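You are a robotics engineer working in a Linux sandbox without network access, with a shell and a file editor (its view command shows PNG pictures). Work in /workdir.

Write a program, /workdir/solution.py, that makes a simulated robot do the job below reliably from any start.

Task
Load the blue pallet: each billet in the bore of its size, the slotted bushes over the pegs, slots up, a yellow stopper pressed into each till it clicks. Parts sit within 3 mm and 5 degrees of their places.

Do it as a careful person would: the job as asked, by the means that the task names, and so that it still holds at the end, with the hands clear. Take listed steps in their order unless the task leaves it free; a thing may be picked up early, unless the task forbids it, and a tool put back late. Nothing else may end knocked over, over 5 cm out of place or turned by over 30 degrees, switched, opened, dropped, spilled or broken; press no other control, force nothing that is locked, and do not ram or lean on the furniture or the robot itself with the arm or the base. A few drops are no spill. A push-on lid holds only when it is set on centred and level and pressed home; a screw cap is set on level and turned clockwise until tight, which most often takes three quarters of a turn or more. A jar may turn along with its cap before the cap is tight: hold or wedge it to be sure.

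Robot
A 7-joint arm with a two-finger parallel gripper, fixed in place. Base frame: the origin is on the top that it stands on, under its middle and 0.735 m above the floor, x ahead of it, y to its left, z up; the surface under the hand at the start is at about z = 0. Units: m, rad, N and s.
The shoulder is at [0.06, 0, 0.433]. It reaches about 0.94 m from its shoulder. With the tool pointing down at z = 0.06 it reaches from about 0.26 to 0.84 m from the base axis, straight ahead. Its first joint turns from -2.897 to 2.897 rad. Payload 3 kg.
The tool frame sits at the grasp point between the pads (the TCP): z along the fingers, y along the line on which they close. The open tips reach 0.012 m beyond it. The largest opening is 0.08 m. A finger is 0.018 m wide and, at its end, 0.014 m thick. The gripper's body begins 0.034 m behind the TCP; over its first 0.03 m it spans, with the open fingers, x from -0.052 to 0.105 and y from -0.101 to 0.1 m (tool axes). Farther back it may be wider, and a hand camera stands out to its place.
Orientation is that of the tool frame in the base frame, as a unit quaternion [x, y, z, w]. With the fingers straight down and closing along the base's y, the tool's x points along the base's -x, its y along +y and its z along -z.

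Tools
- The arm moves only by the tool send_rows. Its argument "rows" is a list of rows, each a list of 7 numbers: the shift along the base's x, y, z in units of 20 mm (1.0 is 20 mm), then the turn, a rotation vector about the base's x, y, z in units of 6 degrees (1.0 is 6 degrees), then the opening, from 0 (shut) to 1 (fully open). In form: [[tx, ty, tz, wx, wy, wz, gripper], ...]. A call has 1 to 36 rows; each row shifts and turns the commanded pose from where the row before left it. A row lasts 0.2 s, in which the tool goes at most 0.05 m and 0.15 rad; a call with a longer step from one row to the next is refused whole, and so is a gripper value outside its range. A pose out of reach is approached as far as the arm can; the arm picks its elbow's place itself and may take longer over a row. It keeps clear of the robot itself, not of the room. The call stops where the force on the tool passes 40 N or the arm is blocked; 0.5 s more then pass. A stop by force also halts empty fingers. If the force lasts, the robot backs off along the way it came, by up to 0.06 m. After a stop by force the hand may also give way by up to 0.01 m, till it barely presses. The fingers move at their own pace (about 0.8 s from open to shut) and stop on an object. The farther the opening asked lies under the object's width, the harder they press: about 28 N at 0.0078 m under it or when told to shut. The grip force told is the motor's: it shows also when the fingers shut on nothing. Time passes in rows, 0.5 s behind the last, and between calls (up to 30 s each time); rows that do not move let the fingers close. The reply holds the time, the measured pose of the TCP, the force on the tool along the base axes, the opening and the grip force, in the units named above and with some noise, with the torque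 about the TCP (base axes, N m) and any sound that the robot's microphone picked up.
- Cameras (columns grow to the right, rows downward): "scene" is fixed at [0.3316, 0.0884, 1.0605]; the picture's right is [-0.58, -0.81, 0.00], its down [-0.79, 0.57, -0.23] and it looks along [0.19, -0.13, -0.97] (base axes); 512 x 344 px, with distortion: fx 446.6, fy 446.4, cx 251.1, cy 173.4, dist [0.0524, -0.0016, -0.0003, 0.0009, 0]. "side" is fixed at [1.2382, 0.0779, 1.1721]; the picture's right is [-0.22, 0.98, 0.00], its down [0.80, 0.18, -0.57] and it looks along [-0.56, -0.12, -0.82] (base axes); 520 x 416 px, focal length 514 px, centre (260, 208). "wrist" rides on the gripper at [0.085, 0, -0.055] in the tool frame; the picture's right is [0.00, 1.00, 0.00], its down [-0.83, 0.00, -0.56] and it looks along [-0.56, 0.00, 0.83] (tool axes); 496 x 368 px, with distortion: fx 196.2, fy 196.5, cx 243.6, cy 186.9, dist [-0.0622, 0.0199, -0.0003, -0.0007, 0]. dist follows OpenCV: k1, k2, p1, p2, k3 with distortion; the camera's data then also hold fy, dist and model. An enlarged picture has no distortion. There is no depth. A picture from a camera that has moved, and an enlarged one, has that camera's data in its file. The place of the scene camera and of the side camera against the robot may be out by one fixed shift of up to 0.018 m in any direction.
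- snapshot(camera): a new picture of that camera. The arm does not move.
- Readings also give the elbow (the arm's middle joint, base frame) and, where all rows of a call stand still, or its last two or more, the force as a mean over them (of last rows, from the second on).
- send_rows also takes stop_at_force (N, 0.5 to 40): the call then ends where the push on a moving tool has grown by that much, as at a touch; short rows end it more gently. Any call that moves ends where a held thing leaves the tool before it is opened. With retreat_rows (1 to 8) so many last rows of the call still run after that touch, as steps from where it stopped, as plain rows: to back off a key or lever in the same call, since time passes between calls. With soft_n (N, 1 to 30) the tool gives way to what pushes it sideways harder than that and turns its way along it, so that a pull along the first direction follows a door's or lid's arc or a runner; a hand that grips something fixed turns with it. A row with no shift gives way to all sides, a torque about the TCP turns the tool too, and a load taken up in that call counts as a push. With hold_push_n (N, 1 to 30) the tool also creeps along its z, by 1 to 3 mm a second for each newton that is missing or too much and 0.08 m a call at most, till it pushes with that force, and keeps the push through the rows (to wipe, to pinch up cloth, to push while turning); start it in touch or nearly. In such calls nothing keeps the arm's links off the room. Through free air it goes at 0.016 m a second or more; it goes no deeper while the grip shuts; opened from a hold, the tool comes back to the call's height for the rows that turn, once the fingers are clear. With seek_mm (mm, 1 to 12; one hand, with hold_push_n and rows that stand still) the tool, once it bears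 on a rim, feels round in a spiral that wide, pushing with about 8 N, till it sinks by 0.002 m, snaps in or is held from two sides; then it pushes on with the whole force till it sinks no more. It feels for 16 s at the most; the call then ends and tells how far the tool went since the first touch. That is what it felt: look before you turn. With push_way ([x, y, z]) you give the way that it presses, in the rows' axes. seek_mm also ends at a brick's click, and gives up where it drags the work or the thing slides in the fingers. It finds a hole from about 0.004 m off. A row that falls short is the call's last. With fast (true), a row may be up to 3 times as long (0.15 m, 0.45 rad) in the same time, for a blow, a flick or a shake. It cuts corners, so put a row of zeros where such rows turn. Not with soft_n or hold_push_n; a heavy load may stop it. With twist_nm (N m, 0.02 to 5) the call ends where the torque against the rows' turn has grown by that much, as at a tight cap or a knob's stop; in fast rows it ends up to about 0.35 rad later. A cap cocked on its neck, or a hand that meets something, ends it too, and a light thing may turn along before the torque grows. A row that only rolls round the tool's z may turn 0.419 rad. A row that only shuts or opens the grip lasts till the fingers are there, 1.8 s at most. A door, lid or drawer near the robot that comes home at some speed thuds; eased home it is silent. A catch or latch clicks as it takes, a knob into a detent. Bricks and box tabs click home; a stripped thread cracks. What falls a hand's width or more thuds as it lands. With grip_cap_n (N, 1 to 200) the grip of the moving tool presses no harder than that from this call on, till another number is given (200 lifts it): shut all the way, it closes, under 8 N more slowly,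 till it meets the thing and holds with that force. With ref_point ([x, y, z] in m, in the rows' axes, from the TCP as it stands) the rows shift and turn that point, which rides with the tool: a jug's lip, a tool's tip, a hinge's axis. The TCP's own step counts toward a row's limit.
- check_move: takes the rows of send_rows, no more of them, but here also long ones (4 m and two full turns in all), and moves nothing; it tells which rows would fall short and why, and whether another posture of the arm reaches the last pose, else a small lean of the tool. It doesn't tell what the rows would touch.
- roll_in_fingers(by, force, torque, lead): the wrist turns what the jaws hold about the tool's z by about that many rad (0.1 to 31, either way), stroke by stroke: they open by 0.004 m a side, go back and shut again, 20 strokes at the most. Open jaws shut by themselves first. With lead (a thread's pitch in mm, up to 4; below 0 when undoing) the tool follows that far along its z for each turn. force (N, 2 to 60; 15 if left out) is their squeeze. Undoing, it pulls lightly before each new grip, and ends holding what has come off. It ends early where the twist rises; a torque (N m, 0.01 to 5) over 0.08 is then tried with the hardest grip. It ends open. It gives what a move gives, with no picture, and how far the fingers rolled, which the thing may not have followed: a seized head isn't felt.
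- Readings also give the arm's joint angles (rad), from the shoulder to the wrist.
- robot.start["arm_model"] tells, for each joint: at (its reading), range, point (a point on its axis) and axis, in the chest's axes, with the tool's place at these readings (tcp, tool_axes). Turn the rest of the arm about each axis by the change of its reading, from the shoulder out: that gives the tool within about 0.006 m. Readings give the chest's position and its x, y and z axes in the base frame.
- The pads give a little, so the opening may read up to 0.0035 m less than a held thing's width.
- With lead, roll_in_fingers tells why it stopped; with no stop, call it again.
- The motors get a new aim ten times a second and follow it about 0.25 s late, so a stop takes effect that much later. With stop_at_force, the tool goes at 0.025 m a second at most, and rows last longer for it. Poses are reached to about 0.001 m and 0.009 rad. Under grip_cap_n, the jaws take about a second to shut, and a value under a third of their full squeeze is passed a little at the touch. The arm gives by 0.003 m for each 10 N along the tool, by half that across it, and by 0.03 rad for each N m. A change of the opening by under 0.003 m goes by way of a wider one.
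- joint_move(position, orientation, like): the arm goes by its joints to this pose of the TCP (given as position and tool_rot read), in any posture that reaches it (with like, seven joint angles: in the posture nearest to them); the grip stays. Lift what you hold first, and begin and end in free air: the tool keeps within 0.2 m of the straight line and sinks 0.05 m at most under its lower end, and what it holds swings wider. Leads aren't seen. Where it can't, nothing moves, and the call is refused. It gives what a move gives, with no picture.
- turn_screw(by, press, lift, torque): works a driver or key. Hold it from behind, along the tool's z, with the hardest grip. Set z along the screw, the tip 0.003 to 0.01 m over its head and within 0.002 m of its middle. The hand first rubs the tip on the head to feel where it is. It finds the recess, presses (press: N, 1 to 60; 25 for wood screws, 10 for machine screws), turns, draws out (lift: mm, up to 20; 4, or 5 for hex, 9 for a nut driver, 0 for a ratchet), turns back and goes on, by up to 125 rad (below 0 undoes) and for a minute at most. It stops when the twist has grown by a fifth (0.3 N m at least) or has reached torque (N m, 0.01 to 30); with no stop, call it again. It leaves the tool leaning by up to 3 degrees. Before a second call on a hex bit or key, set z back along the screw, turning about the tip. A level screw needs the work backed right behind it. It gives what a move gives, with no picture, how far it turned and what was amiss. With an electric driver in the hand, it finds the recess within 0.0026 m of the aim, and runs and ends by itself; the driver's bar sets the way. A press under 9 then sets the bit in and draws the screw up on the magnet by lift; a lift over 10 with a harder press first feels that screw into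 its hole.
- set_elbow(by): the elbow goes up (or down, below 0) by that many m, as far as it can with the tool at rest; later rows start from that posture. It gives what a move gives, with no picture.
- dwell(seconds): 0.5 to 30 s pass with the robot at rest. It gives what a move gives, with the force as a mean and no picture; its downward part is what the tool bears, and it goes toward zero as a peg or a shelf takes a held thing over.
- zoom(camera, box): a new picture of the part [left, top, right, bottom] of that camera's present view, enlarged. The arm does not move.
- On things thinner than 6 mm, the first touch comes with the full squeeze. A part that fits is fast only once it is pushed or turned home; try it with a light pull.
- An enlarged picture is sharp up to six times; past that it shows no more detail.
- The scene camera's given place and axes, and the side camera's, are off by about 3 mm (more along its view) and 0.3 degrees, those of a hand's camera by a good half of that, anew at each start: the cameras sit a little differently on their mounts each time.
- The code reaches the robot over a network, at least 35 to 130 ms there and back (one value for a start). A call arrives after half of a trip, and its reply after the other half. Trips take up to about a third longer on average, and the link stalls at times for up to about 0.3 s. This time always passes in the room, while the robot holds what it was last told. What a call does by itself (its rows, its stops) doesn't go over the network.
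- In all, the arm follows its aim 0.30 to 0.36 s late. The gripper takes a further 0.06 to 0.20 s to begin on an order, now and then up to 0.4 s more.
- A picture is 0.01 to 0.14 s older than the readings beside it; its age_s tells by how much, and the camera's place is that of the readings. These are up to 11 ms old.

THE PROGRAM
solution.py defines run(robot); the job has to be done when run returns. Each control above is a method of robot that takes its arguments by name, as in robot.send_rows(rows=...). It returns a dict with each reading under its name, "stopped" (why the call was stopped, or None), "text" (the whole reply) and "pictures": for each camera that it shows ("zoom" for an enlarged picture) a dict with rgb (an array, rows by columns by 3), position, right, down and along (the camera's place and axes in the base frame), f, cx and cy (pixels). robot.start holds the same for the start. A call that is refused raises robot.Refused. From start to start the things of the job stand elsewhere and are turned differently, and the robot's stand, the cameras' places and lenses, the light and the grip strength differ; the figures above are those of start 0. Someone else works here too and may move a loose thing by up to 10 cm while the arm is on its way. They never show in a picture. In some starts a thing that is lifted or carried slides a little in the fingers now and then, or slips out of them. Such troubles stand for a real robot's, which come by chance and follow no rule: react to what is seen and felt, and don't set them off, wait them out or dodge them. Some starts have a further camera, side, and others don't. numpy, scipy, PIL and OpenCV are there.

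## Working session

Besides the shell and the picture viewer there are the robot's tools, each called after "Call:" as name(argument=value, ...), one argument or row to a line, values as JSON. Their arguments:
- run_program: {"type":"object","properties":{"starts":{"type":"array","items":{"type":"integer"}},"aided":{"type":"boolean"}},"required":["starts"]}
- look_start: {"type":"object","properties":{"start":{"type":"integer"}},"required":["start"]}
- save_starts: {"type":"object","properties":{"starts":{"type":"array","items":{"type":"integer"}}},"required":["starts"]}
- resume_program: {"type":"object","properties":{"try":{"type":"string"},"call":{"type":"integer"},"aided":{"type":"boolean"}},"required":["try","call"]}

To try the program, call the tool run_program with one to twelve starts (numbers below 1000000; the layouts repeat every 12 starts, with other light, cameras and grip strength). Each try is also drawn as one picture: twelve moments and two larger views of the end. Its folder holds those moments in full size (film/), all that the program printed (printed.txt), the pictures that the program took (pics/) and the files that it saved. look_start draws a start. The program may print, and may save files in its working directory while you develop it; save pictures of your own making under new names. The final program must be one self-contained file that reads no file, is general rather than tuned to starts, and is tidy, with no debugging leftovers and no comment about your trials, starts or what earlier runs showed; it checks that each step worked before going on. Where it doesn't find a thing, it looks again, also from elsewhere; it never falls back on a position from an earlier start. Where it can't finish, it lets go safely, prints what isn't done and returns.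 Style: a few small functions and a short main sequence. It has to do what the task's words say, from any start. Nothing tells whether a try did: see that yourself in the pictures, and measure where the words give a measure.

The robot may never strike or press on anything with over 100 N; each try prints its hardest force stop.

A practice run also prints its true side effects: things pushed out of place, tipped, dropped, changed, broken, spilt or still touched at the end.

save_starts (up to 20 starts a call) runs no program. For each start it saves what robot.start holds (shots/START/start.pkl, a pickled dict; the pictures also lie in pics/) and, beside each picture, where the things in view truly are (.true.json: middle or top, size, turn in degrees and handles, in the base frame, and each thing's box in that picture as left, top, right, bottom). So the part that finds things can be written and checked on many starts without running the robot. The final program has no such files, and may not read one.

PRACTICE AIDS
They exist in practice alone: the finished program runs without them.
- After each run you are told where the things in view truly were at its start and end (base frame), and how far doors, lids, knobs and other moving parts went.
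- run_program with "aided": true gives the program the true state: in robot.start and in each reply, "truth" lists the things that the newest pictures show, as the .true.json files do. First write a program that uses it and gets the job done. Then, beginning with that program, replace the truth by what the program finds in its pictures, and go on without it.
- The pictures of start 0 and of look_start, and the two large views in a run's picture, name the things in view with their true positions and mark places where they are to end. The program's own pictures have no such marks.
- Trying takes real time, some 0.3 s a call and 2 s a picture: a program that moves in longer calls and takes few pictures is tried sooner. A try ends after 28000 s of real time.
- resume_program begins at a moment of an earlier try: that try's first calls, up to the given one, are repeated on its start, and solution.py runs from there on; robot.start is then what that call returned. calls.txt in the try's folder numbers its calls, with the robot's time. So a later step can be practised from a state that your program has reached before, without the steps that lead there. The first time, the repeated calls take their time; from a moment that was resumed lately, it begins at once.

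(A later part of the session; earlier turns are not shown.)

View /workdir/dev/a.png

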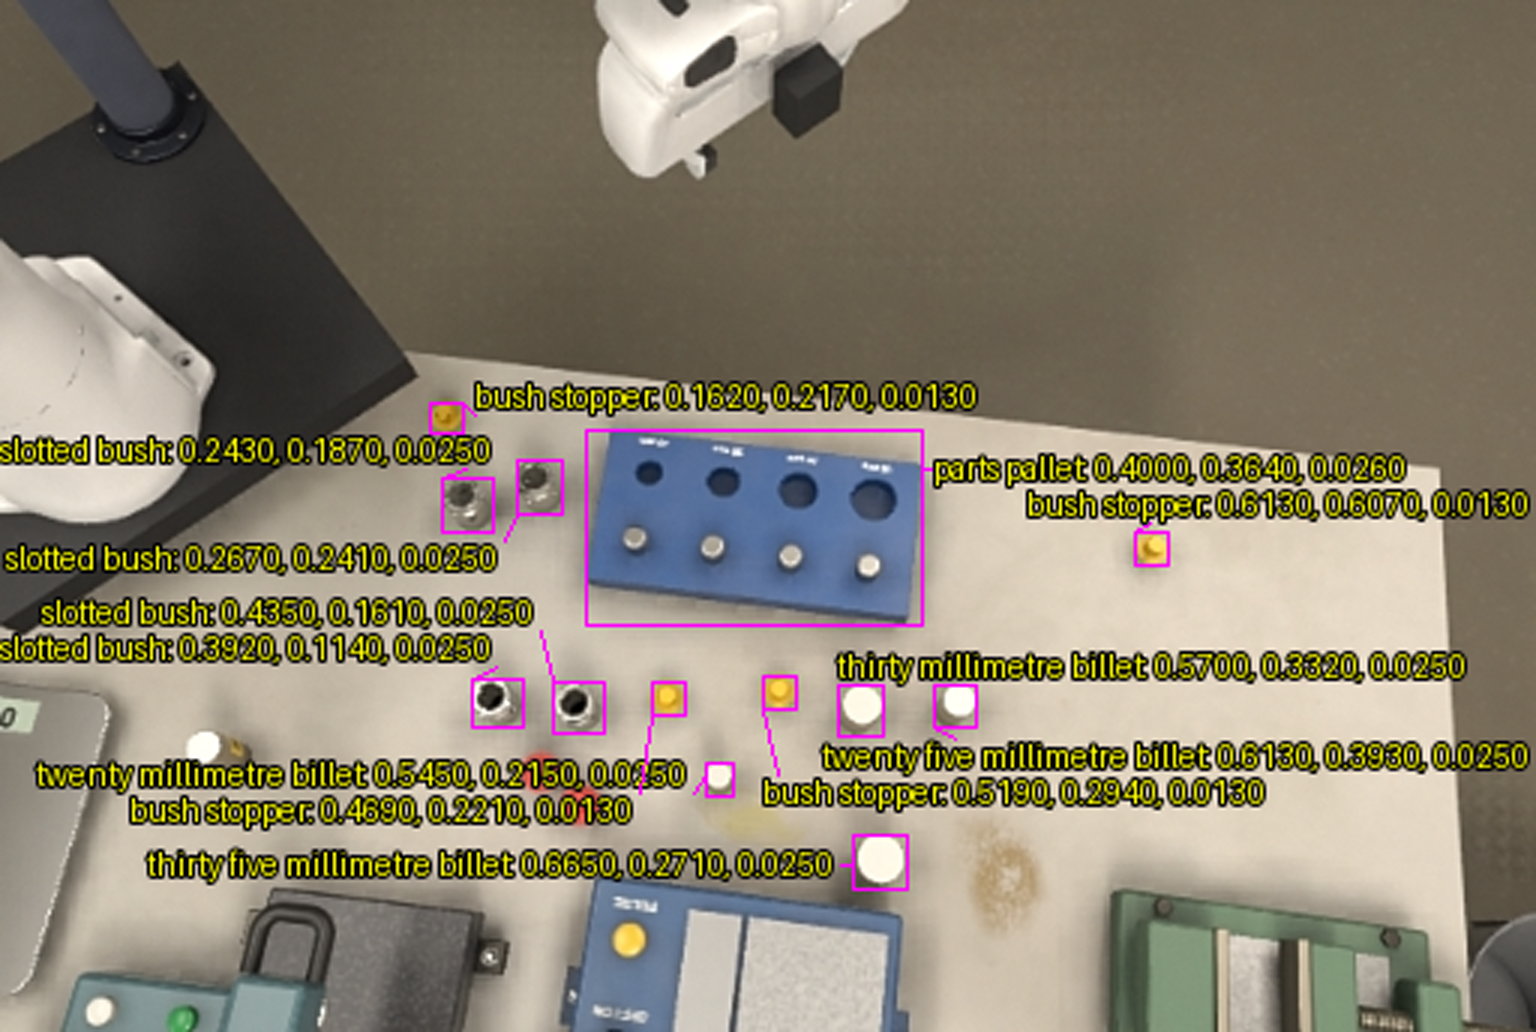

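View /workdir/dev/b.png

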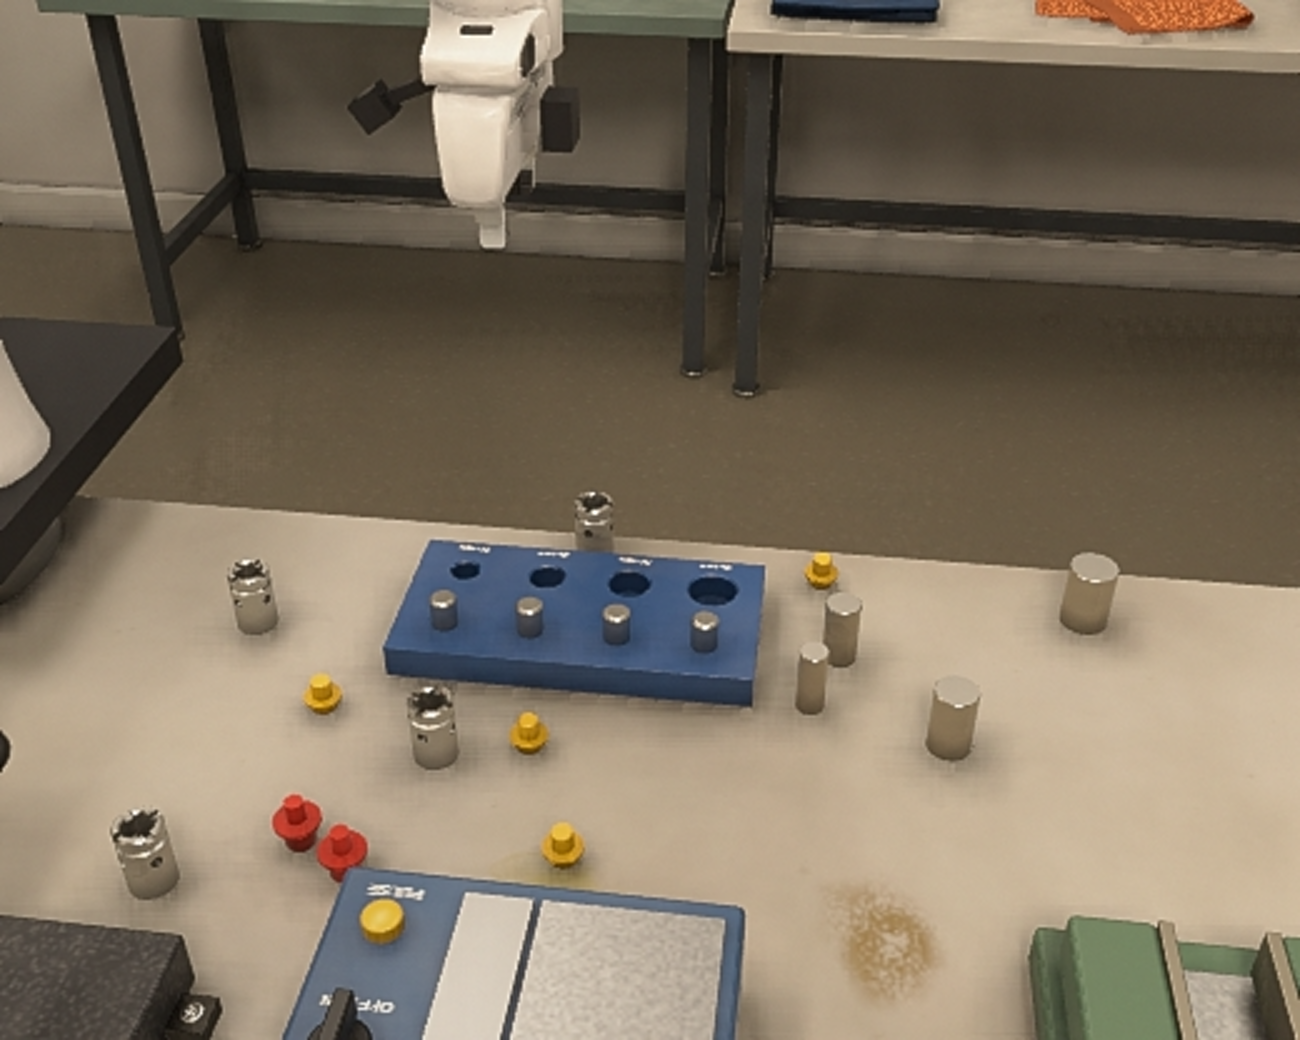

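```bash
cd /workdir; cat > solution.py <<'E'
import numpy as np, cv2, pickle
from scipy.spatial.transform import Rotation as Rot
def proj(c,p):
    d=np.array(p)-c['position']; z=d@c['along']
    return c['cx']+c['f']*(d@c['right'])/z, c['cy']+c['f']*(d@c['down'])/z
def run(robot):
    st=robot.start
    print(st['truth'])
    c=st['pictures']['side']
    for p,w in [((0.525,-0.144,0.013),25),((0.464,-0.16,0.025),30),((0.54,-0.025,0.026),90),((0.6,-0.025,0.026),45)]:
        u,v=proj(c,p)
        r=robot.zoom(camera='side',box=[int(u-w),int(v-w),int(u+w),int(v+w)])
        print({k:(v if k!='rgb' else v.shape) for k,v in r['pictures']['zoom'].items()}, r['time'])
    print(r['text'])
    r=robot.send_rows(rows=[[0,-2,0,0,0,0,1]]*4+[[0,0,-1,0,0,0,1]]*6)
    print(r['text'], list(r['pictures']), list(r))
    r=robot.snapshot(camera='wrist')
    print(r['text'], list(r['pictures']), list(r))
    for box in ([150,0,400,190],[200,60,283,122]):
        r=robot.zoom(camera='wrist',box=box)
        print({k:(v if k!='rgb' else v.shape) for k,v in r['pictures']['zoom'].items()}, r['time'])
    r=robot.check_move(rows=[[25,0,-4,0,0,0,1]])
    print(r)
    r=robot.check_move(rows=[[-15,0,-4,0,0,0,1]])
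    print(r)
    r=robot.dwell(seconds=0.5)
    print(r['text'], list(r['pictures']), list(r))
E
```

```text
(no output)
```

Call:
run_program(
  starts=[2],
  aided=true,
)

```text
start 2: the program crashed; ended at 0 s after 1 calls; force stops 0; side effects: none; picture: runs/003_start2/film.png
truly, at the start (base frame, m): thirty five millimetre billet middle [0.908, 0.039, 0.025], turned -1.0 degrees; thirty millimetre billet middle [0.803, -0.108, 0.025], turned -6.0 degrees; twenty five millimetre billet middle [0.728, -0.026, 0.025], turned 103.0 degrees; twenty millimetre billet middle [0.709, -0.081, 0.025], turned -167.0 degrees; slotted bush middle [0.464, -0.16, 0.025], turned 78.0 degrees; slotted bush middle [0.322, -0.287, 0.025], turned 53.0 degrees; slotted bush middle [0.298, -0.043, 0.025], turned 157.0 degrees; slotted bush middle [0.533, 0.076, 0.025], turned 81.0 degrees; bush stopper middle [0.713, 0.059, 0.013], turned -95.0 degrees; bush stopper middle [0.525, -0.144, 0.013], turned 40.0 degrees; bush stopper middle [0.376, -0.125, 0.013], turned -118.0 degrees; bush stopper middle [0.564, -0.237, 0.013], turned -13.0 degrees; parts pallet middle [0.54, -0.025, 0.026], turned -180.0 degrees
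truly, at the end (base frame, m): thirty five millimetre billet middle [0.908, 0.039, 0.025], turned -1.0 degrees; thirty millimetre billet middle [0.803, -0.108, 0.025], turned -6.0 degrees; twenty five millimetre billet middle [0.728, -0.026, 0.025], turned 103.0 degrees; twenty millimetre billet middle [0.709, -0.081, 0.025], turned -167.0 degrees; slotted bush middle [0.464, -0.16, 0.025], turned 78.0 degrees; slotted bush middle [0.322, -0.287, 0.025], turned 53.0 degrees; slotted bush middle [0.298, -0.043, 0.025], turned 157.0 degrees; slotted bush middle [0.533, 0.076, 0.025], turned 81.0 degrees; bush stopper middle [0.713, 0.059, 0.013], turned -95.0 degrees; bush stopper middle [0.525, -0.144, 0.013], turned 40.0 degrees; bush stopper middle [0.376, -0.125, 0.013], turned -118.0 degrees; bush stopper middle [0.564, -0.237, 0.013], turned -13.0 degrees; parts pallet middle [0.54, -0.025, 0.026], turned -180.0 degrees
[{'name': 'thirty five millimetre billet', 'centre': [0.908, 0.039, 0.025], 'size': [0.035, 0.035, 0.05], 'yaw': -1.0, 'tilt': 0, 'foot_top_z': [0.0, 0.05]}, {'name': 'thirty millimetre billet', 'centre': [0.803, -0.108, 0.025], 'size': [0.03, 0.03, 0.05], 'yaw': -6.0, 'tilt': 0, 'foot_top_z': [0.0, 0.05]}, {'name': 'twenty five millimetre billet', 'centre': [0.728, -0.026, 0.025], 'size': [0.025, 0.025, 0.05], 'yaw': 103.0, 'tilt': 0, 'foot_top_z': [0.0, 0.05]}, {'name': 'twenty millimetre billet', 'centre': [0.709, -0.081, 0.025], 'size': [0.02, 0.02, 0.05], 'yaw': -167.0, 'tilt': 0, 'foot_top_z': [0.0, 0.05]}, {'name': 'slotted bush', 'centre': [0.464, -0.16, 0.025], 'size': [0.03, 0.03, 0.05], 'yaw': 78.0, 'tilt': 0, 'foot_top_z': [0.0, 0.05]}, {'name': 'slotted bush', 'centre': [0.322, -0.287, 0.025], 'size': [0.03, 0.03, 0.05], 'yaw': 53.0,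 'tilt': 0, 'foot_top_z': [0.0, 0.05]}, {'name': 'slotted bush', 'centre': [0.298, -0.043, 0.025], 'size': [0.03, 0.03, 0.05], 'yaw': 157.0, 'tilt': 0, 'foot_top_z': [0.0, 0.05]}, {'name': 'slotted bush', 'centre': [0.533, 0.076, 0.025], 'size': [0.03, 0.03, 0.05], 'yaw': 81.0, 'tilt': 0, 'foot_top_z': [0.0, 0.05]}, {'name': 'bush stopper', 'centre': [0.713, 0.059, 0.013], 'size': [0.026, 0.026, 0.025], 'yaw': -95.0, 'tilt': 0, 'foot_top_z': [0.0, 0.025]}, {'name': 'bush stopper', 'centre': [0.525, -0.144, 0.013], 'size': [0.026, 0.026, 0.025], 'yaw': 40.0, 'tilt': 0, 'foot_top_z': [0.0, 0.025]}, {'name': 'bush stopper', 'centre': [0.376, -0.125, 0.013], 'size': [0.026, 0.026, 0.025], 'yaw': -118.0, 'tilt': 0, 'foot_top_z': [0.0, 0.025]}, {'name': 'bush stopper', 'centre': [0.564, -0.237, 0.013], 'size': [0.026, 0.026, 0.025], 'yaw': -13.0, 'tilt': 0, 'foot_top_z': [0.0, 0.025]}, {'name': 'parts pallet', 'centre': [0.54, -0.025, 0.026], 'size': [0.26, 0.13, 0.052], 'yaw': -180.0, 'tilt': 0, 'foot_top_z': [0.0, 0.052]}]
Traceback (most recent call last):
  File "solution.py", line 13, in run
    print({k:(v if k!='rgb' else v.shape) for k,v in r['pictures']['zoom'].items()}, r['time'])
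                                                                                     ~^^^^^^^^
KeyError: 'time'
```

```bash
cd /workdir; sed -i "s/, r\['time'\])/, list(r), r['text'])/" solution.py
```

```text
(no output)
```

Call:
run_program(
  starts=[2],
  aided=true,
)

```text
start 2: the program ran to its end; ended at 5 s after 11 calls; force stops 0; side effects: none; picture: runs/004_start2/film.png
truly, at the start (base frame, m): thirty five millimetre billet middle [0.908, 0.039, 0.025], turned -1.0 degrees; thirty millimetre billet middle [0.803, -0.108, 0.025], turned -6.0 degrees; twenty five millimetre billet middle [0.728, -0.026, 0.025], turned 103.0 degrees; twenty millimetre billet middle [0.709, -0.081, 0.025], turned -167.0 degrees; slotted bush middle [0.464, -0.16, 0.025], turned 78.0 degrees; slotted bush middle [0.322, -0.287, 0.025], turned 53.0 degrees; slotted bush middle [0.298, -0.043, 0.025], turned 157.0 degrees; slotted bush middle [0.533, 0.076, 0.025], turned 81.0 degrees; bush stopper middle [0.713, 0.059, 0.013], turned -95.0 degrees; bush stopper middle [0.525, -0.144, 0.013], turned 40.0 degrees; bush stopper middle [0.376, -0.125, 0.013], turned -118.0 degrees; bush stopper middle [0.564, -0.237, 0.013], turned -13.0 degrees; parts pallet middle [0.54, -0.025, 0.026], turned -180.0 degrees
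truly, at the end (base frame, m): thirty five millimetre billet middle [0.908, 0.039, 0.025], turned -1.0 degrees; thirty millimetre billet middle [0.803, -0.108, 0.025], turned -6.0 degrees; twenty five millimetre billet middle [0.728, -0.026, 0.025], turned 103.0 degrees; twenty millimetre billet middle [0.709, -0.081, 0.025], turned -167.0 degrees; slotted bush middle [0.464, -0.16, 0.025], turned 78.0 degrees; slotted bush middle [0.322, -0.287, 0.025], turned 53.0 degrees; slotted bush middle [0.298, -0.043, 0.025], turned 157.0 degrees; slotted bush middle [0.533, 0.076, 0.025], turned 81.0 degrees; bush stopper middle [0.713, 0.059, 0.013], turned -95.0 degrees; bush stopper middle [0.525, -0.144, 0.013], turned 40.0 degrees; bush stopper middle [0.376, -0.125, 0.013], turned -118.0 degrees; bush stopper middle [0.564, -0.237, 0.013], turned -13.0 degrees; parts pallet middle [0.54, -0.025, 0.026], turned -180.0 degrees; bore plug middle [0.4, -0.245, 0.018], turned 90.0 degrees; bore plug middle [0.435, -0.265, 0.018], turned 90.0 degrees; pulse button middle [0.492, -0.355, 0.075], slid to -0.0 (shut 0.0, open 0.004)
truly, parts that move: pulse button slides from 0 (shut) to 4 (open) mm: -0 at the start, -0 to -0 on the way, -0 at the end
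 0.05]}, {'name': 'twenty millimetre billet', 'centre': [0.709, -0.081, 0.025], 'size': [0.02, 0.02, 0.05], 'yaw': -167.0, 'tilt': 0, 'foot_top_z': [0.0, 0.05]}, {'name': 'slotted bush', 'centre': [0.464, -0.16, 0.025], 'size': [0.03, 0.03, 0.05], 'yaw': 78.0, 'tilt': 0, 'foot_top_z': [0.0, 0.05]}, {'name': 'slotted bush', 'centre': [0.322, -0.287, 0.025], 'size': [0.03, 0.03, 0.05], 'yaw': 53.0, 'tilt': 0, 'foot_top_z': [0.0, 0.05]}, {'name': 'slotted bush', 'centre': [0.298, -0.043, 0.025], 'size': [0.03, 0.03, 0.05], 'yaw': 157.0, 'tilt': 0, 'foot_top_z': [0.0, 0.05]}, {'name': 'slotted bush', 'centre': [0.533, 0.076, 0.025], 'size': [0.03, 0.03, 0.05], 'yaw': 81.0, 'tilt': 0, 'foot_top_z': [0.0, 0.05]}, {'name': 'bush stopper', 'centre': [0.713, 0.059, 0.013], 'size': [0.026, 0.026, 0.025], 'yaw': -95.0, 'tilt': 0, 'foot_top_z': [0.0, 0.025]}, {'name': 'bush stopper', 'centre': [0.525, -0.144, 0.013], 'size': [0.026, 0.026, 0.025], 'yaw': 40.0, 'tilt': 0, 'foot_top_z': [0.0, 0.025]}, {'name': 'bush stopper', 'centre': [0.376, -0.125, 0.013], 'size': [0.026, 0.026, 0.025], 'yaw': -118.0, 'tilt': 0, 'foot_top_z': [0.0, 0.025]}, {'name': 'bush stopper', 'centre': [0.564, -0.237, 0.013], 'size': [0.026, 0.026, 0.025], 'yaw': -13.0, 'tilt': 0, 'foot_top_z': [0.0, 0.025]}, {'name': 'parts pallet', 'centre': [0.54, -0.025, 0.026], 'size': [0.26, 0.13, 0.052], 'yaw': -180.0, 'tilt': 0, 'foot_top_z': [0.0, 0.052]}, {'name': 'bore plug', 'centre': [0.4, -0.245, 0.018], 'size': [0.03, 0.03, 0.036], 'yaw': 90.0, 'tilt': 0, 'foot_top_z': [0.0, 0.036]}, {'name': 'bore plug', 'centre': [0.435, -0.265, 0.018], 'size': [0.03, 0.03, 0.036], 'yaw': 90.0, 'tilt': 0, 'foot_top_z': [0.0, 0.036]}, {'name': 'pulse button', 'centre': [0.492, -0.355, 0.075], 'handles': [[0.492, -0.355, 0.081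]], 'moves': 'slides', 'axis': [0.0, 0.0, -1.0], 'now': -0.0, 'shut_open': [0.0, 0.004]}], 'pictures': {}}
time: 4.9
position: [0.4649, -0.02, 0.146]
tool_rot: [0.0, 1.0, 0.0, 0.0]
contact_force: [-0.5, 1.3, 0.6]
mean force: [0.08, -0.28, -0.11]
moment: [0.02, 0.0, 0.01]
width: 0.0797
finger_force: 0.1
joint angles: [0.075, 0.276, -0.094, 2.679, 0.138, 0.188, -0.152]
elbow: [0.225, 0.0056, 0.7159]
chest position: [0.0, -0.0, 0.4329]
chest axes: [[1.0, 0.0, 0.0], [0.0, 1.0, 0.0], [0.0, 0.0, 1.0]] [] ['stopped', 'text', 'time', 'position', 'tool_rot', 'contact_force', 'mean force', 'moment', 'width', 'finger_force', 'joint angles', 'elbow', 'chest position', 'chest axes', 'truth', 'pictures']
```

```bash
cd /workdir; ls -R runs/004_start2 | head -60; cat runs/004_start2/calls.txt; sed "s/'truth': \[.*\]/TRUTH/" runs/004_start2/printed.txt | tail -n +2 | cut -c1-900
```

```text
runs/004_start2:
calls.txt
film
film.png
pics
printed.txt
solution.py

runs/004_start2/film:
00_0s.png
01_0s.png
02_0s.png
03_0s.png
04_0s.png
05_0s.png
06_5s.png
07_5s.png
08_5s.png
09_5s.png
10_5s.png
11_5s.png

runs/004_start2/pics:
000_scene.json
000_scene.png
000_side.json
000_side.png
000_wrist.json
000_wrist.png
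001_zoom.json
001_zoom.png
002_zoom.json
002_zoom.png
003_zoom.json
003_zoom.png
004_zoom.json
004_zoom.png
006_wrist.json
006_wrist.png
007_zoom.json
007_zoom.png
008_zoom.json
008_zoom.png
1 0.1 s zoom
2 0.2 s zoom
3 0.3 s zoom
4 0.4 s zoom
5 3.2 s send_rows
6 3.4 s snapshot
7 3.5 s zoom
8 3.6 s zoom
9 3.7 s check_move
10 3.8 s check_move
11 4.9 s dwell
{'position': array([ 0.6842, -0.8145,  0.6829]), 'right': array([0.9918, 0.1276, 0.    ]), 'down': array([ 0.0739, -0.5745, -0.8152]), 'along': array([-0.104 ,  0.8085, -0.5792]), 'f': 4708.1, 'cx': 626.1, 'cy': -532.5, 'age_s': 0.117, 'rgb': (416, 520, 3)} ['stopped', 'text', '8.32 times; it has an f, cx and cy of its own', 'truth', 'pictures'] 8.32 times; it has an f, cx and cy of its own
{'position': array([ 0.6842, -0.8145,  0.6829]), 'right': array([0.9918, 0.1276, 0.    ]), 'down': array([ 0.0739, -0.5745, -0.8152]), 'along': array([-0.104 ,  0.8085, -0.5792]), 'f': 3923.5, 'cx': 828.5, 'cy': -395.2, 'age_s': 0.093, 'rgb': (416, 520, 3)} ['stopped', 'text', '6.93 times; it has an f, cx and cy of its own', 'truth', 'pictures'] 6.93 times; it has an f, cx and cy of its own
{'position': array([ 0.6842, -0.8145,  0.6829]), 'right': array([0.9918, 0.1276, 0.    ]), 'down': array([ 0.0739, -0.5745, -0.8152]), 'along': array([-0.104 ,  0.8085, -0.5792]), 'f': 1307.8, 'cx': 315.5, 'cy': 117.9, 'age_s': 0.099, 'rgb': (416, 520, 3)} ['stopped', 'text', '2.31 times; it has an f, cx and cy of its own', 'truth', 'pictures'] 2.31 times; it has an f, cx and cy of its own
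{'position': array([ 0.6842, -0.8145,  0.6829]), 'right': array([0.9918, 0.1276, 0.    ]), 'down': array([ 0.0739, -0.5745, -0.8152]), 'along': array([-0.104 ,  0.8085, -0.5792]), 'f': 2615.6, 'cx': 218.4, 'cy': 18.5, 'age_s': 0.109, 'rgb': (416, 520, 3)} ['stopped', 'text', '4.62 times; it has an f, cx and cy of its own', 'truth', 'pictures'] 4.62 times; it has an f, cx and cy of its own
4.62 times; it has an f, cx and cy of its own
time: 3.2
position: [0.4652, -0.02, 0.146]
tool_rot: [0.0, 1.0, 0.0, 0.0]
contact_force: [-0.4, -0.3, 1.0]
moment: [0.0, 0.0, -0.01]
width: 0.0797
finger_force: 0.0
joint angles: [0.075, 0.276, -0.094, 2.679, 0.138, 0.19, -0.152]
elbow: [0.225, 0.0056, 0.7159]
joints allow a turn about the tool's z of: [2.967, -4.363]
chest position: [0.0, -0.0, 0.4329]
chest axes: [[1.0, 0.0, 0.0], [0.0, 1.0, 0.0], [0.0, 0.0, 1.0]] [] ['stopped', 'text', 'time', 'position', 'tool_rot', 'contact_force', 'moment', 'width', 'finger_force', 'joint angles', 'elbow', "joints allow a turn about the tool's z of", 'chest position', 'chest axes', 'truth', 'pictures']
taken ['wrist'] ['stopped', 'text', 'taken', 'truth', 'pictures']
{'position': array([ 0.3802, -0.0213,  0.2   ]), 'right': array([-1.7e-03,  1.0e+00, -2.0e-04]), 'down': array([0.8267, 0.0015, 0.5627]), 'along': array([ 0.5627,  0.0009, -0.8267]), 'f': 362.9, 'cx': 186.1, 'cy': 362.8, 'age_s': 0.094, 'rgb': (369, 496, 3)} ['stopped', 'text', '1.85 times; it has an f, cx and cy of its own', 'truth', 'pictures'] 1.85 times; it has an f, cx and cy of its own
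{'position': array([ 0.3801, -0.0213,  0.2   ]), 'right': array([-1.8e-03,  1.0e+00, -2.0e-04]), 'down': array([0.8267, 0.0016, 0.5627]), 'along': array([ 0.5627,  0.0009, -0.8267]), 'f': 1117.0, 'cx': 259.8, 'cy': 740.0, 'age_s': 0.114, 'rgb': (369, 496, 3)} ['stopped', 'text', '5.69 times; it has an f, cx and cy of its own', 'truth', 'pictures'] 5.69 times; it has an f, cx and cy of its own
{'stopped': None, 'text': 'would fall short: row 1 (row 1: the arm is stretched; short by 0.114 m and 0.0 rad; no clear posture reaches the last pose from here)', 'would fall short': 'row 1 (row 1: the arm is stretched; short by 0.114 m and 0.0 rad; no clear posture reaches the last pose from here)', TRUTH, 'pictures': {}}
{'stopped': None, 'text': 'would fall short: row 1 (row 1: joint 4, 6 at its end (1 is at the shoulder); short by 0.112 m and 0.0 rad; no clear posture reaches the last pose from here)', 'would fall short': 'row 1 (row 1: joint 4, 6 at its end (1 is at the shoulder); short by 0.112 m and 0.0 rad; no clear posture reaches the last pose from here)', TRUTH, 'pictures': {}}
time: 4.9
position: [0.4649, -0.02, 0.146]
tool_rot: [0.0, 1.0, 0.0, 0.0]
contact_force: [-0.5, 1.3, 0.6]
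mean force: [0.08, -0.28, -0.11]
moment: [0.02, 0.0, 0.01]
width: 0.0797
finger_force: 0.1
joint angles: [0.075, 0.276, -0.094, 2.679, 0.138, 0.188, -0.152]
elbow: [0.225, 0.0056, 0.7159]
chest position: [0.0, -0.0, 0.4329]
chest axes: [[1.0, 0.0, 0.0], [0.0, 1.0, 0.0], [0.0, 0.0, 1.0]] [] ['stopped', 'text', 'time', 'position', 'tool_rot', 'contact_force', 'mean force', 'moment', 'width', 'finger_force', 'joint angles', 'elbow', 'chest position', 'chest axes', 'truth', 'pictures']
```

```bash
cd /workdir; cat > dev/tile.py <<'E'
import sys,cv2,numpy as np
def tile(ims,cols,out,scale=1.0):
    H=max(i.shape[0] for i in ims);W=max(i.shape[1] for i in ims)
    rows=(len(ims)+cols-1)//cols
    M=np.zeros((rows*H,cols*W,3),np.uint8)
    for k,i in enumerate(ims):
        M[k//cols*H:k//cols*H+i.shape[0],k%cols*W:k%cols*W+i.shape[1]]=i
    if scale!=1: M=cv2.resize(M,None,fx=scale,fy=scale,interpolation=cv2.INTER_AREA if scale<1 else cv2.INTER_CUBIC)
    cv2.imwrite(out,M)
if __name__=='__main__':
    ims=[]
    for f in sys.argv[4:]:
        im=cv2.imread(f); cv2.putText(im,f.split('/')[-1][:-4],(3,14),0,0.5,(0,255,0),1); ims.append(im)
    tile(ims,int(sys.argv[2]),sys.argv[1],float(sys.argv[3]))
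E
python3 dev/tile.py dev/a.png 3 1 runs/004_start2/pics/00[1-46-8]*.png
```

```text
(no output)
```

View /workdir/dev/a.png

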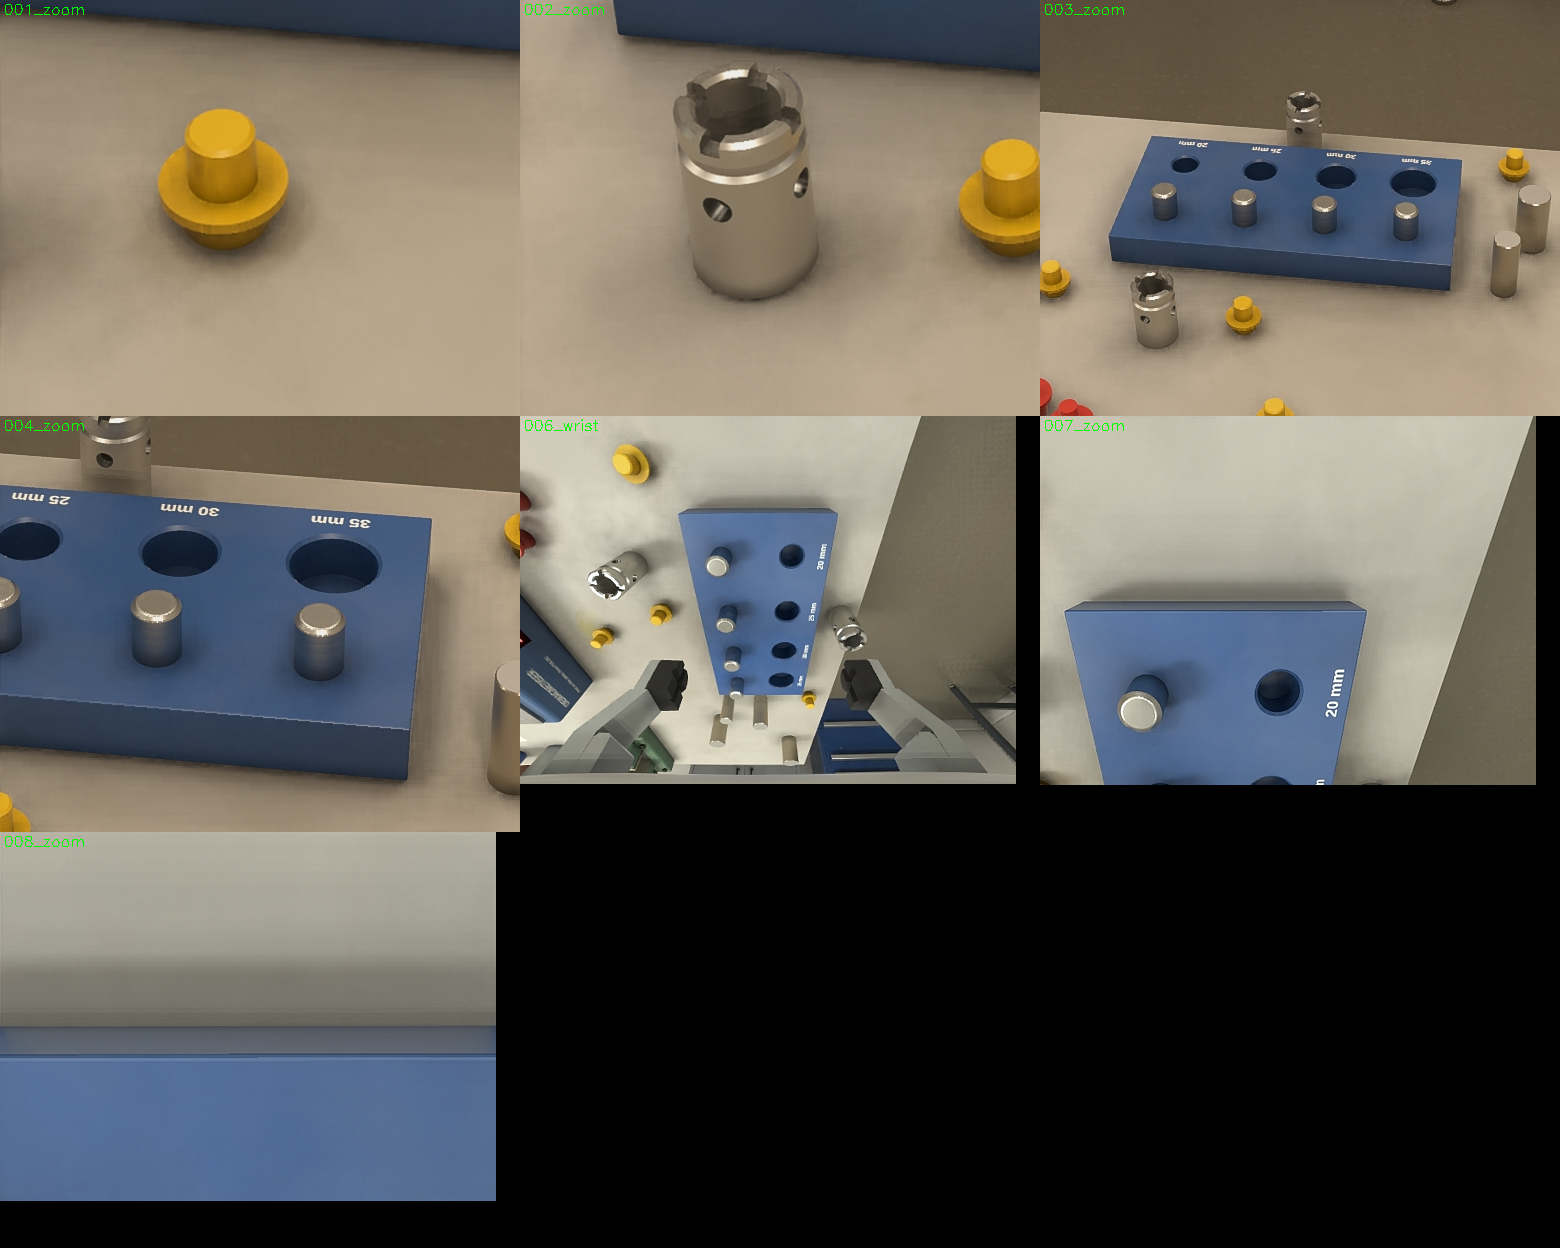

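```bash
cd /workdir; cat > dev/lib0.py <<'E'
import numpy as np, cv2, pickle
from scipy.spatial.transform import Rotation as Rot
def proj(c,p):
    d=np.array(p)-c['position']; z=d@c['along']
    x=(d@c['right'])/z; y=(d@c['down'])/z
    if 'dist' in c:
        k=c['dist']; r2=x*x+y*y; s=1+k[0]*r2+k[1]*r2*r2
        x,y=x*s+2*k[2]*x*y+k[3]*(r2+2*x*x), y*s+k[2]*(r2+2*y*y)+2*k[3]*x*y
    return np.stack([c['cx']+c['f']*x, c['cy']+c.get('fy',c['f'])*y],-1)
def ori(yaw,tilt=0):
    return Rot.from_euler('z',yaw,degrees=True)*Rot.from_quat([0,1,0,0])*Rot.from_euler('y',tilt,degrees=True)
class A:
    def __init__(s,robot):
        s.r=robot; s.st=robot.start; s.g=1.0; s.log=[]
    @property
    def p(s): return np.array(s.st['position'])
    @property
    def R(s): return Rot.from_quat(s.st['tool_rot'])
    def go(s,p=None,R=None,g=None,step=0.04,still=1,**kw):
        p=s.p if p is None else np.array(p); R=s.R if R is None else R
        if g is not None: s.g=g
        d=p-s.p; w=(R*s.R.inv()).as_rotvec()
        n=int(max(1,np.ceil(np.linalg.norm(d)/step),np.ceil(np.linalg.norm(w)/0.14)))
        rows=[[*(d/n/0.02),*(np.degrees(w)/n/6),s.g]]*n+[[0]*6+[s.g]]*still
        rows=[[float(x) for x in r] for r in rows]
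        while rows:
            s.st=s.r.send_rows(rows=rows[:36],**kw); rows=rows[36:]
            if s.st['stopped']: break
        print('go',np.round(p,4),'err',np.round((s.p-p)*1000,1),'%.2f deg'%np.degrees((R*s.R.inv()).magnitude()),s.st['stopped'],s.st['joint angles'],s.st['contact_force'],s.st['width'])
        return s.st
    def zoom(s,cam,p,w,tag=''):
        c=dict(s.r.start['pictures'][cam])
        if cam=='wrist':
            c0=c; R0=Rot.from_quat(s.r.start['tool_rot']); T=s.R*R0.inv()
            c=dict(c0,position=s.p+T.apply(c0['position']-s.r.start['position']),right=T.apply(c0['right']),down=T.apply(c0['down']),along=T.apply(c0['along']))
        u,v=proj(c,p); H,W=c['rgb'].shape[:2]; h=w*H/W
        u=np.clip(u,w,W-w); v=np.clip(v,h,H-h)
        r=s.r.zoom(camera=cam,box=[int(u-w),int(v-h),int(u+w),int(v+h)])
        s.log.append((tag,cam,r['pictures']['zoom'],{k:v for k,v in s.st.items() if k!='pictures'}))
        return r
    def snap(s,cam,tag=''):
        r=s.r.snapshot(camera=cam)
        s.log.append((tag,cam,r['pictures'][cam],{k:v for k,v in s.st.items() if k!='pictures'}))
        return r
    def save(s,name):
        pickle.dump(s.log,open(name,'wb'))
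E
cat dev/lib0.py > solution.py; cat >> solution.py <<'E'
def run(robot):
    a=A(robot)
    a.zoom('side',(0.16,-0.05,0.06),110)
    a.zoom('scene',(0.16,-0.05,0.06),70)
    a.go((0.45,-0.15,0.2),ori(0))
    a.zoom('side',a.p+(0,0,0.08),140)
    a.go((0.45,-0.15,0.2),ori(-90))
    a.zoom('side',a.p+(0,0,0.08),140)
    a.go((0.35,-0.05,0.2),ori(-90))
    a.snap('wrist')
    a.go((0.35,-0.05,0.15),ori(180-359))
    a.go((0.35,-0.05,0.15),ori(180-359))
    a.snap('wrist')
    a.zoom('side',a.p+(0,0,0.08),140)
    a.save('d0.pkl')
E
```

```text
(no output)
```

Call:
run_program(
  starts=[10],
)

```text
start 10: the program ran to its end; ended at 14 s after 12 calls; force stops 0; side effects: none; picture: runs/005_start10/film.png
truly, at the start (base frame, m): thirty five millimetre billet middle [0.664, -0.107, 0.025], turned -152.0 degrees; thirty millimetre billet middle [0.689, -0.175, 0.025], turned -81.0 degrees; twenty five millimetre billet middle [0.429, -0.187, 0.025], turned 148.0 degrees; twenty millimetre billet middle [0.683, 0.014, 0.025], turned -167.0 degrees; slotted bush middle [0.224, -0.057, 0.025], turned 152.0 degrees; slotted bush middle [0.436, 0.079, 0.025], turned 129.0 degrees; slotted bush middle [0.295, -0.185, 0.025], turned 177.0 degrees; slotted bush middle [0.161, -0.062, 0.025], turned -59.0 degrees; bush stopper middle [0.553, -0.146, 0.013], turned -3.0 degrees; bush stopper middle [0.293, -0.133, 0.013], turned 80.0 degrees; bush stopper middle [0.229, 0.021, 0.013], turned 104.0 degrees; bush stopper middle [0.499, -0.163, 0.013], turned 55.0 degrees; parts pallet middle [0.44, -0.025, 0.026], turned 180.0 degrees
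truly, at the end (base frame, m): thirty five millimetre billet middle [0.664, -0.107, 0.025], turned -152.0 degrees; thirty millimetre billet middle [0.689, -0.175, 0.025], turned -81.0 degrees; twenty five millimetre billet middle [0.429, -0.187, 0.025], turned 148.0 degrees; twenty millimetre billet middle [0.683, 0.014, 0.025], turned -167.0 degrees; slotted bush middle [0.224, -0.057, 0.025], turned 152.0 degrees; slotted bush middle [0.436, 0.079, 0.025], turned 129.0 degrees; slotted bush middle [0.295, -0.185, 0.025], turned 177.0 degrees; slotted bush middle [0.161, -0.062, 0.025], turned -59.0 degrees; bush stopper middle [0.553, -0.146, 0.013], turned -3.0 degrees; bush stopper middle [0.293, -0.133, 0.013], turned 80.0 degrees; bush stopper middle [0.229, 0.021, 0.013], turned 104.0 degrees; bush stopper middle [0.499, -0.163, 0.013], turned 55.0 degrees; parts pallet middle [0.44, -0.025, 0.026], turned 180.0 degrees; bore plug middle [0.3, -0.245, 0.018], turned 90.0 degrees; bore plug middle [0.335, -0.265, 0.018], turned 90.0 degrees; pulse button middle [0.392, -0.355, 0.075], slid to -0.0 (shut 0.0, open 0.004)
truly, parts that move: pulse button slides from 0 (shut) to 4 (open) mm: -0 at the start, -0 to -0 on the way, -0 at the end
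go [ 0.45 -0.15  0.2 ] err [-0.4 -0.7 -1.4] 0.00 deg None [-0.066, 0.124, -0.283, 2.669, 0.099, 0.358, -0.44] [-0.4, -0.1, -0.4] 0.0803
go [ 0.45 -0.15  0.2 ] err [-0.1  0.7  1.1] 0.30 deg None [0.119, 0.122, -0.456, 2.669, 0.141, 0.367, 1.105] [-0.5, 0.2, -0.6] 0.0803
go [ 0.35 -0.05  0.2 ] err [ 0.5 -1.  -0.6] 0.49 deg None [0.391, -0.187, -0.714, 3.033, -0.44, 0.276, 1.689] [0.1, -0.1, -1.1] 0.0803
go [ 0.35 -0.05  0.15] err [ 2.4 -0.3 29.4] 51.72 deg None [0.007, -0.051, -0.194, 3.032, -0.038, 0.161, 2.073] [-0.1, 0.1, -0.8] 0.0803
go [ 0.35 -0.05  0.15] err [ 1.3  0.3 -0.5] 0.19 deg None [-2.059, -0.276, 2.213, 2.892, 1.223, 0.237, 2.079] [0.0, 1.1, -0.3] 0.0803
```

```bash
cd /workdir; ls; ls runs/005_start10 runs/005_start10/pics;  python3 dev/tile.py dev/a.png 3 1 $(ls runs/005_start10/pics/*.png | grep -v 000_)
```

```text
dev
pics
runs
shots
solution.py
start0
runs/005_start10:
calls.txt
d0.pkl
film
film.png
pics
printed.txt
solution.py

runs/005_start10/pics:
000_scene.json
000_scene.png
000_side.json
000_side.png
000_wrist.json
000_wrist.png
001_zoom.json
001_zoom.png
002_zoom.json
002_zoom.png
004_zoom.json
004_zoom.png
007_zoom.json
007_zoom.png
009_wrist.json
009_wrist.png
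013_wrist.json
013_wrist.png
014_zoom.json
014_zoom.png
```

View /workdir/dev/a.png

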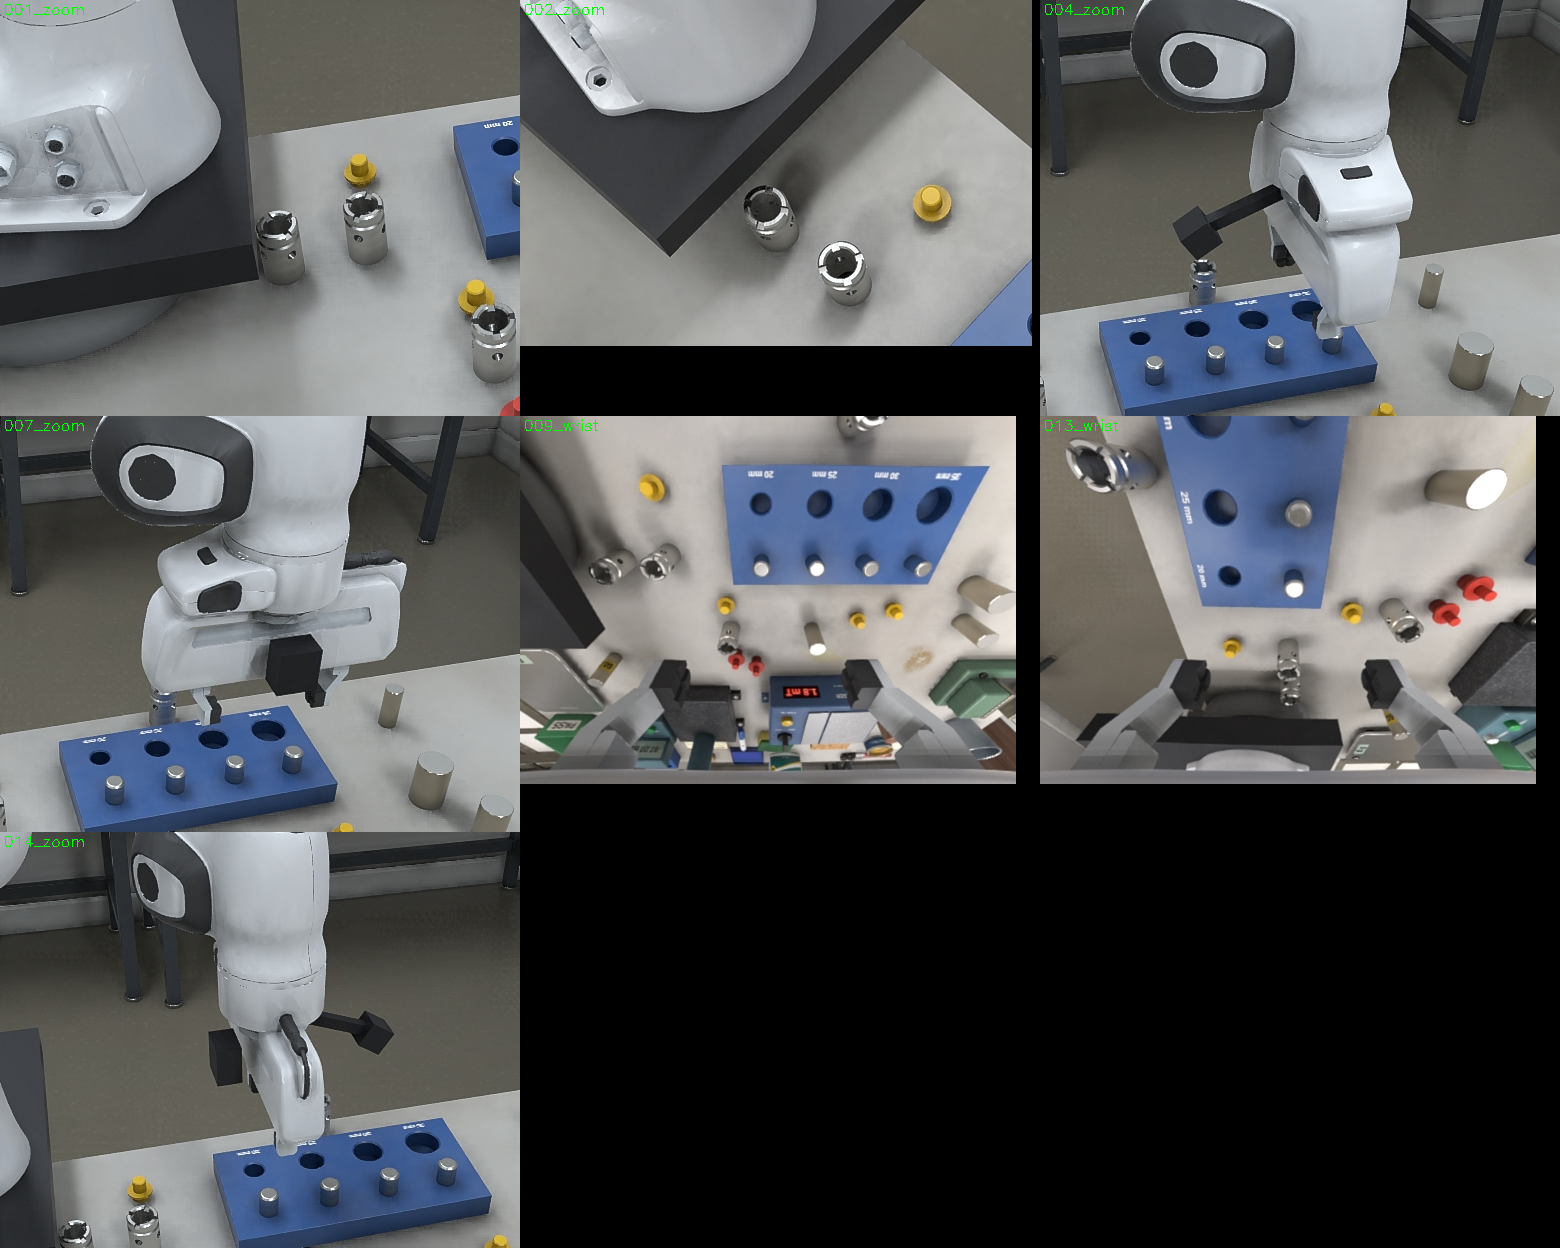

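```bash
cd /workdir; cat > dev/meas.py <<'E'
import pickle,numpy as np,sys,json
sys.path.insert(0,'dev')
from lib0 import *
np.set_printoptions(precision=4,suppress=True)
def ray(c,u,v):
    d=np.array(c['along'])+(u-c['cx'])/c['f']*np.array(c['right'])+(v-c['cy'])/c['f']*np.array(c['down']); return np.array(c['position']),d/np.linalg.norm(d)
def tri(*rs):
    A=sum(np.eye(3)-np.outer(d,d) for o,d in rs); b=sum((np.eye(3)-np.outer(d,d))@o for o,d in rs); return np.linalg.solve(A,b)
def onz(c,u,v,z):
    o,d=ray(c,u,v); return o+d*(z-o[2])/d[2]
if __name__=='__main__':
    L=pickle.load(open('runs/005_start10/d0.pkl','rb'))
    a,b=L[0][2],L[1][2]
    print('bush top',tri(ray(a,279,222),ray(b,246,204)),'true .161 -.062 .05')
    print('bush top',tri(ray(a,364,203),ray(b,321,261)),'true .224 -.057 .05')
    print('top',tri(ray(a,253,247),ray(b,144,238)))
    print('bot',tri(ray(a,258,279),ray(b,150,256)))
    st=pickle.load(open('shots/0/start.pkl','rb'))
    # hand overlay with a tool-frame grid
    ims=[]
    for k in (2,3,6):
        tag,cam,c,s=L[k]; im=cv2.resize(c['rgb'][...,::-1],None,fx=1.5,fy=1.5)
        R=Rot.from_quat(s['tool_rot']); p=np.array(s['position'])
        off=tri(ray(a,279,222),ray(b,246,204))-(.161,-.062,.05)
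        def box(lo,hi,col):
            P=np.array([[x,y,z] for x in (lo[0],hi[0]) for y in (lo[1],hi[1]) for z in (lo[2],hi[2])])
            uv=proj(c,p+R.apply(P)+off)*1.5
            for i in range(8):
                for j in range(i):
                    if bin(i^j).count('1')==1: cv2.line(im,tuple(uv[i].astype(int)),tuple(uv[j].astype(int)),col,1)
        box((-.032,-.102,-.105),(.032,.102,-.034),(0,0,255))
        box((-.052,-.022,-.095),(-.03,.022,-.045),(0,255,0))
        box((.068,-.016,-.08),(.107,.016,-.04),(255,0,0))
        box((-.009,.04,-.034),(.009,.054,.012),(0,255,255))
        box((-.009,-.054,-.034),(.009,-.04,.012),(0,255,255))
        ims.append(im)
    from tile import tile
    tile(ims,2,'dev/a.png')
E
python3 dev/meas.py
```

```text
bush top [ 0.1714 -0.0716  0.0654] true .161 -.062 .05
bush top [ 0.2337 -0.0667  0.0644] true .224 -.057 .05
top [ 0.1561 -0.1357  0.109 ]
bot [ 0.1558 -0.1394  0.0824]
```

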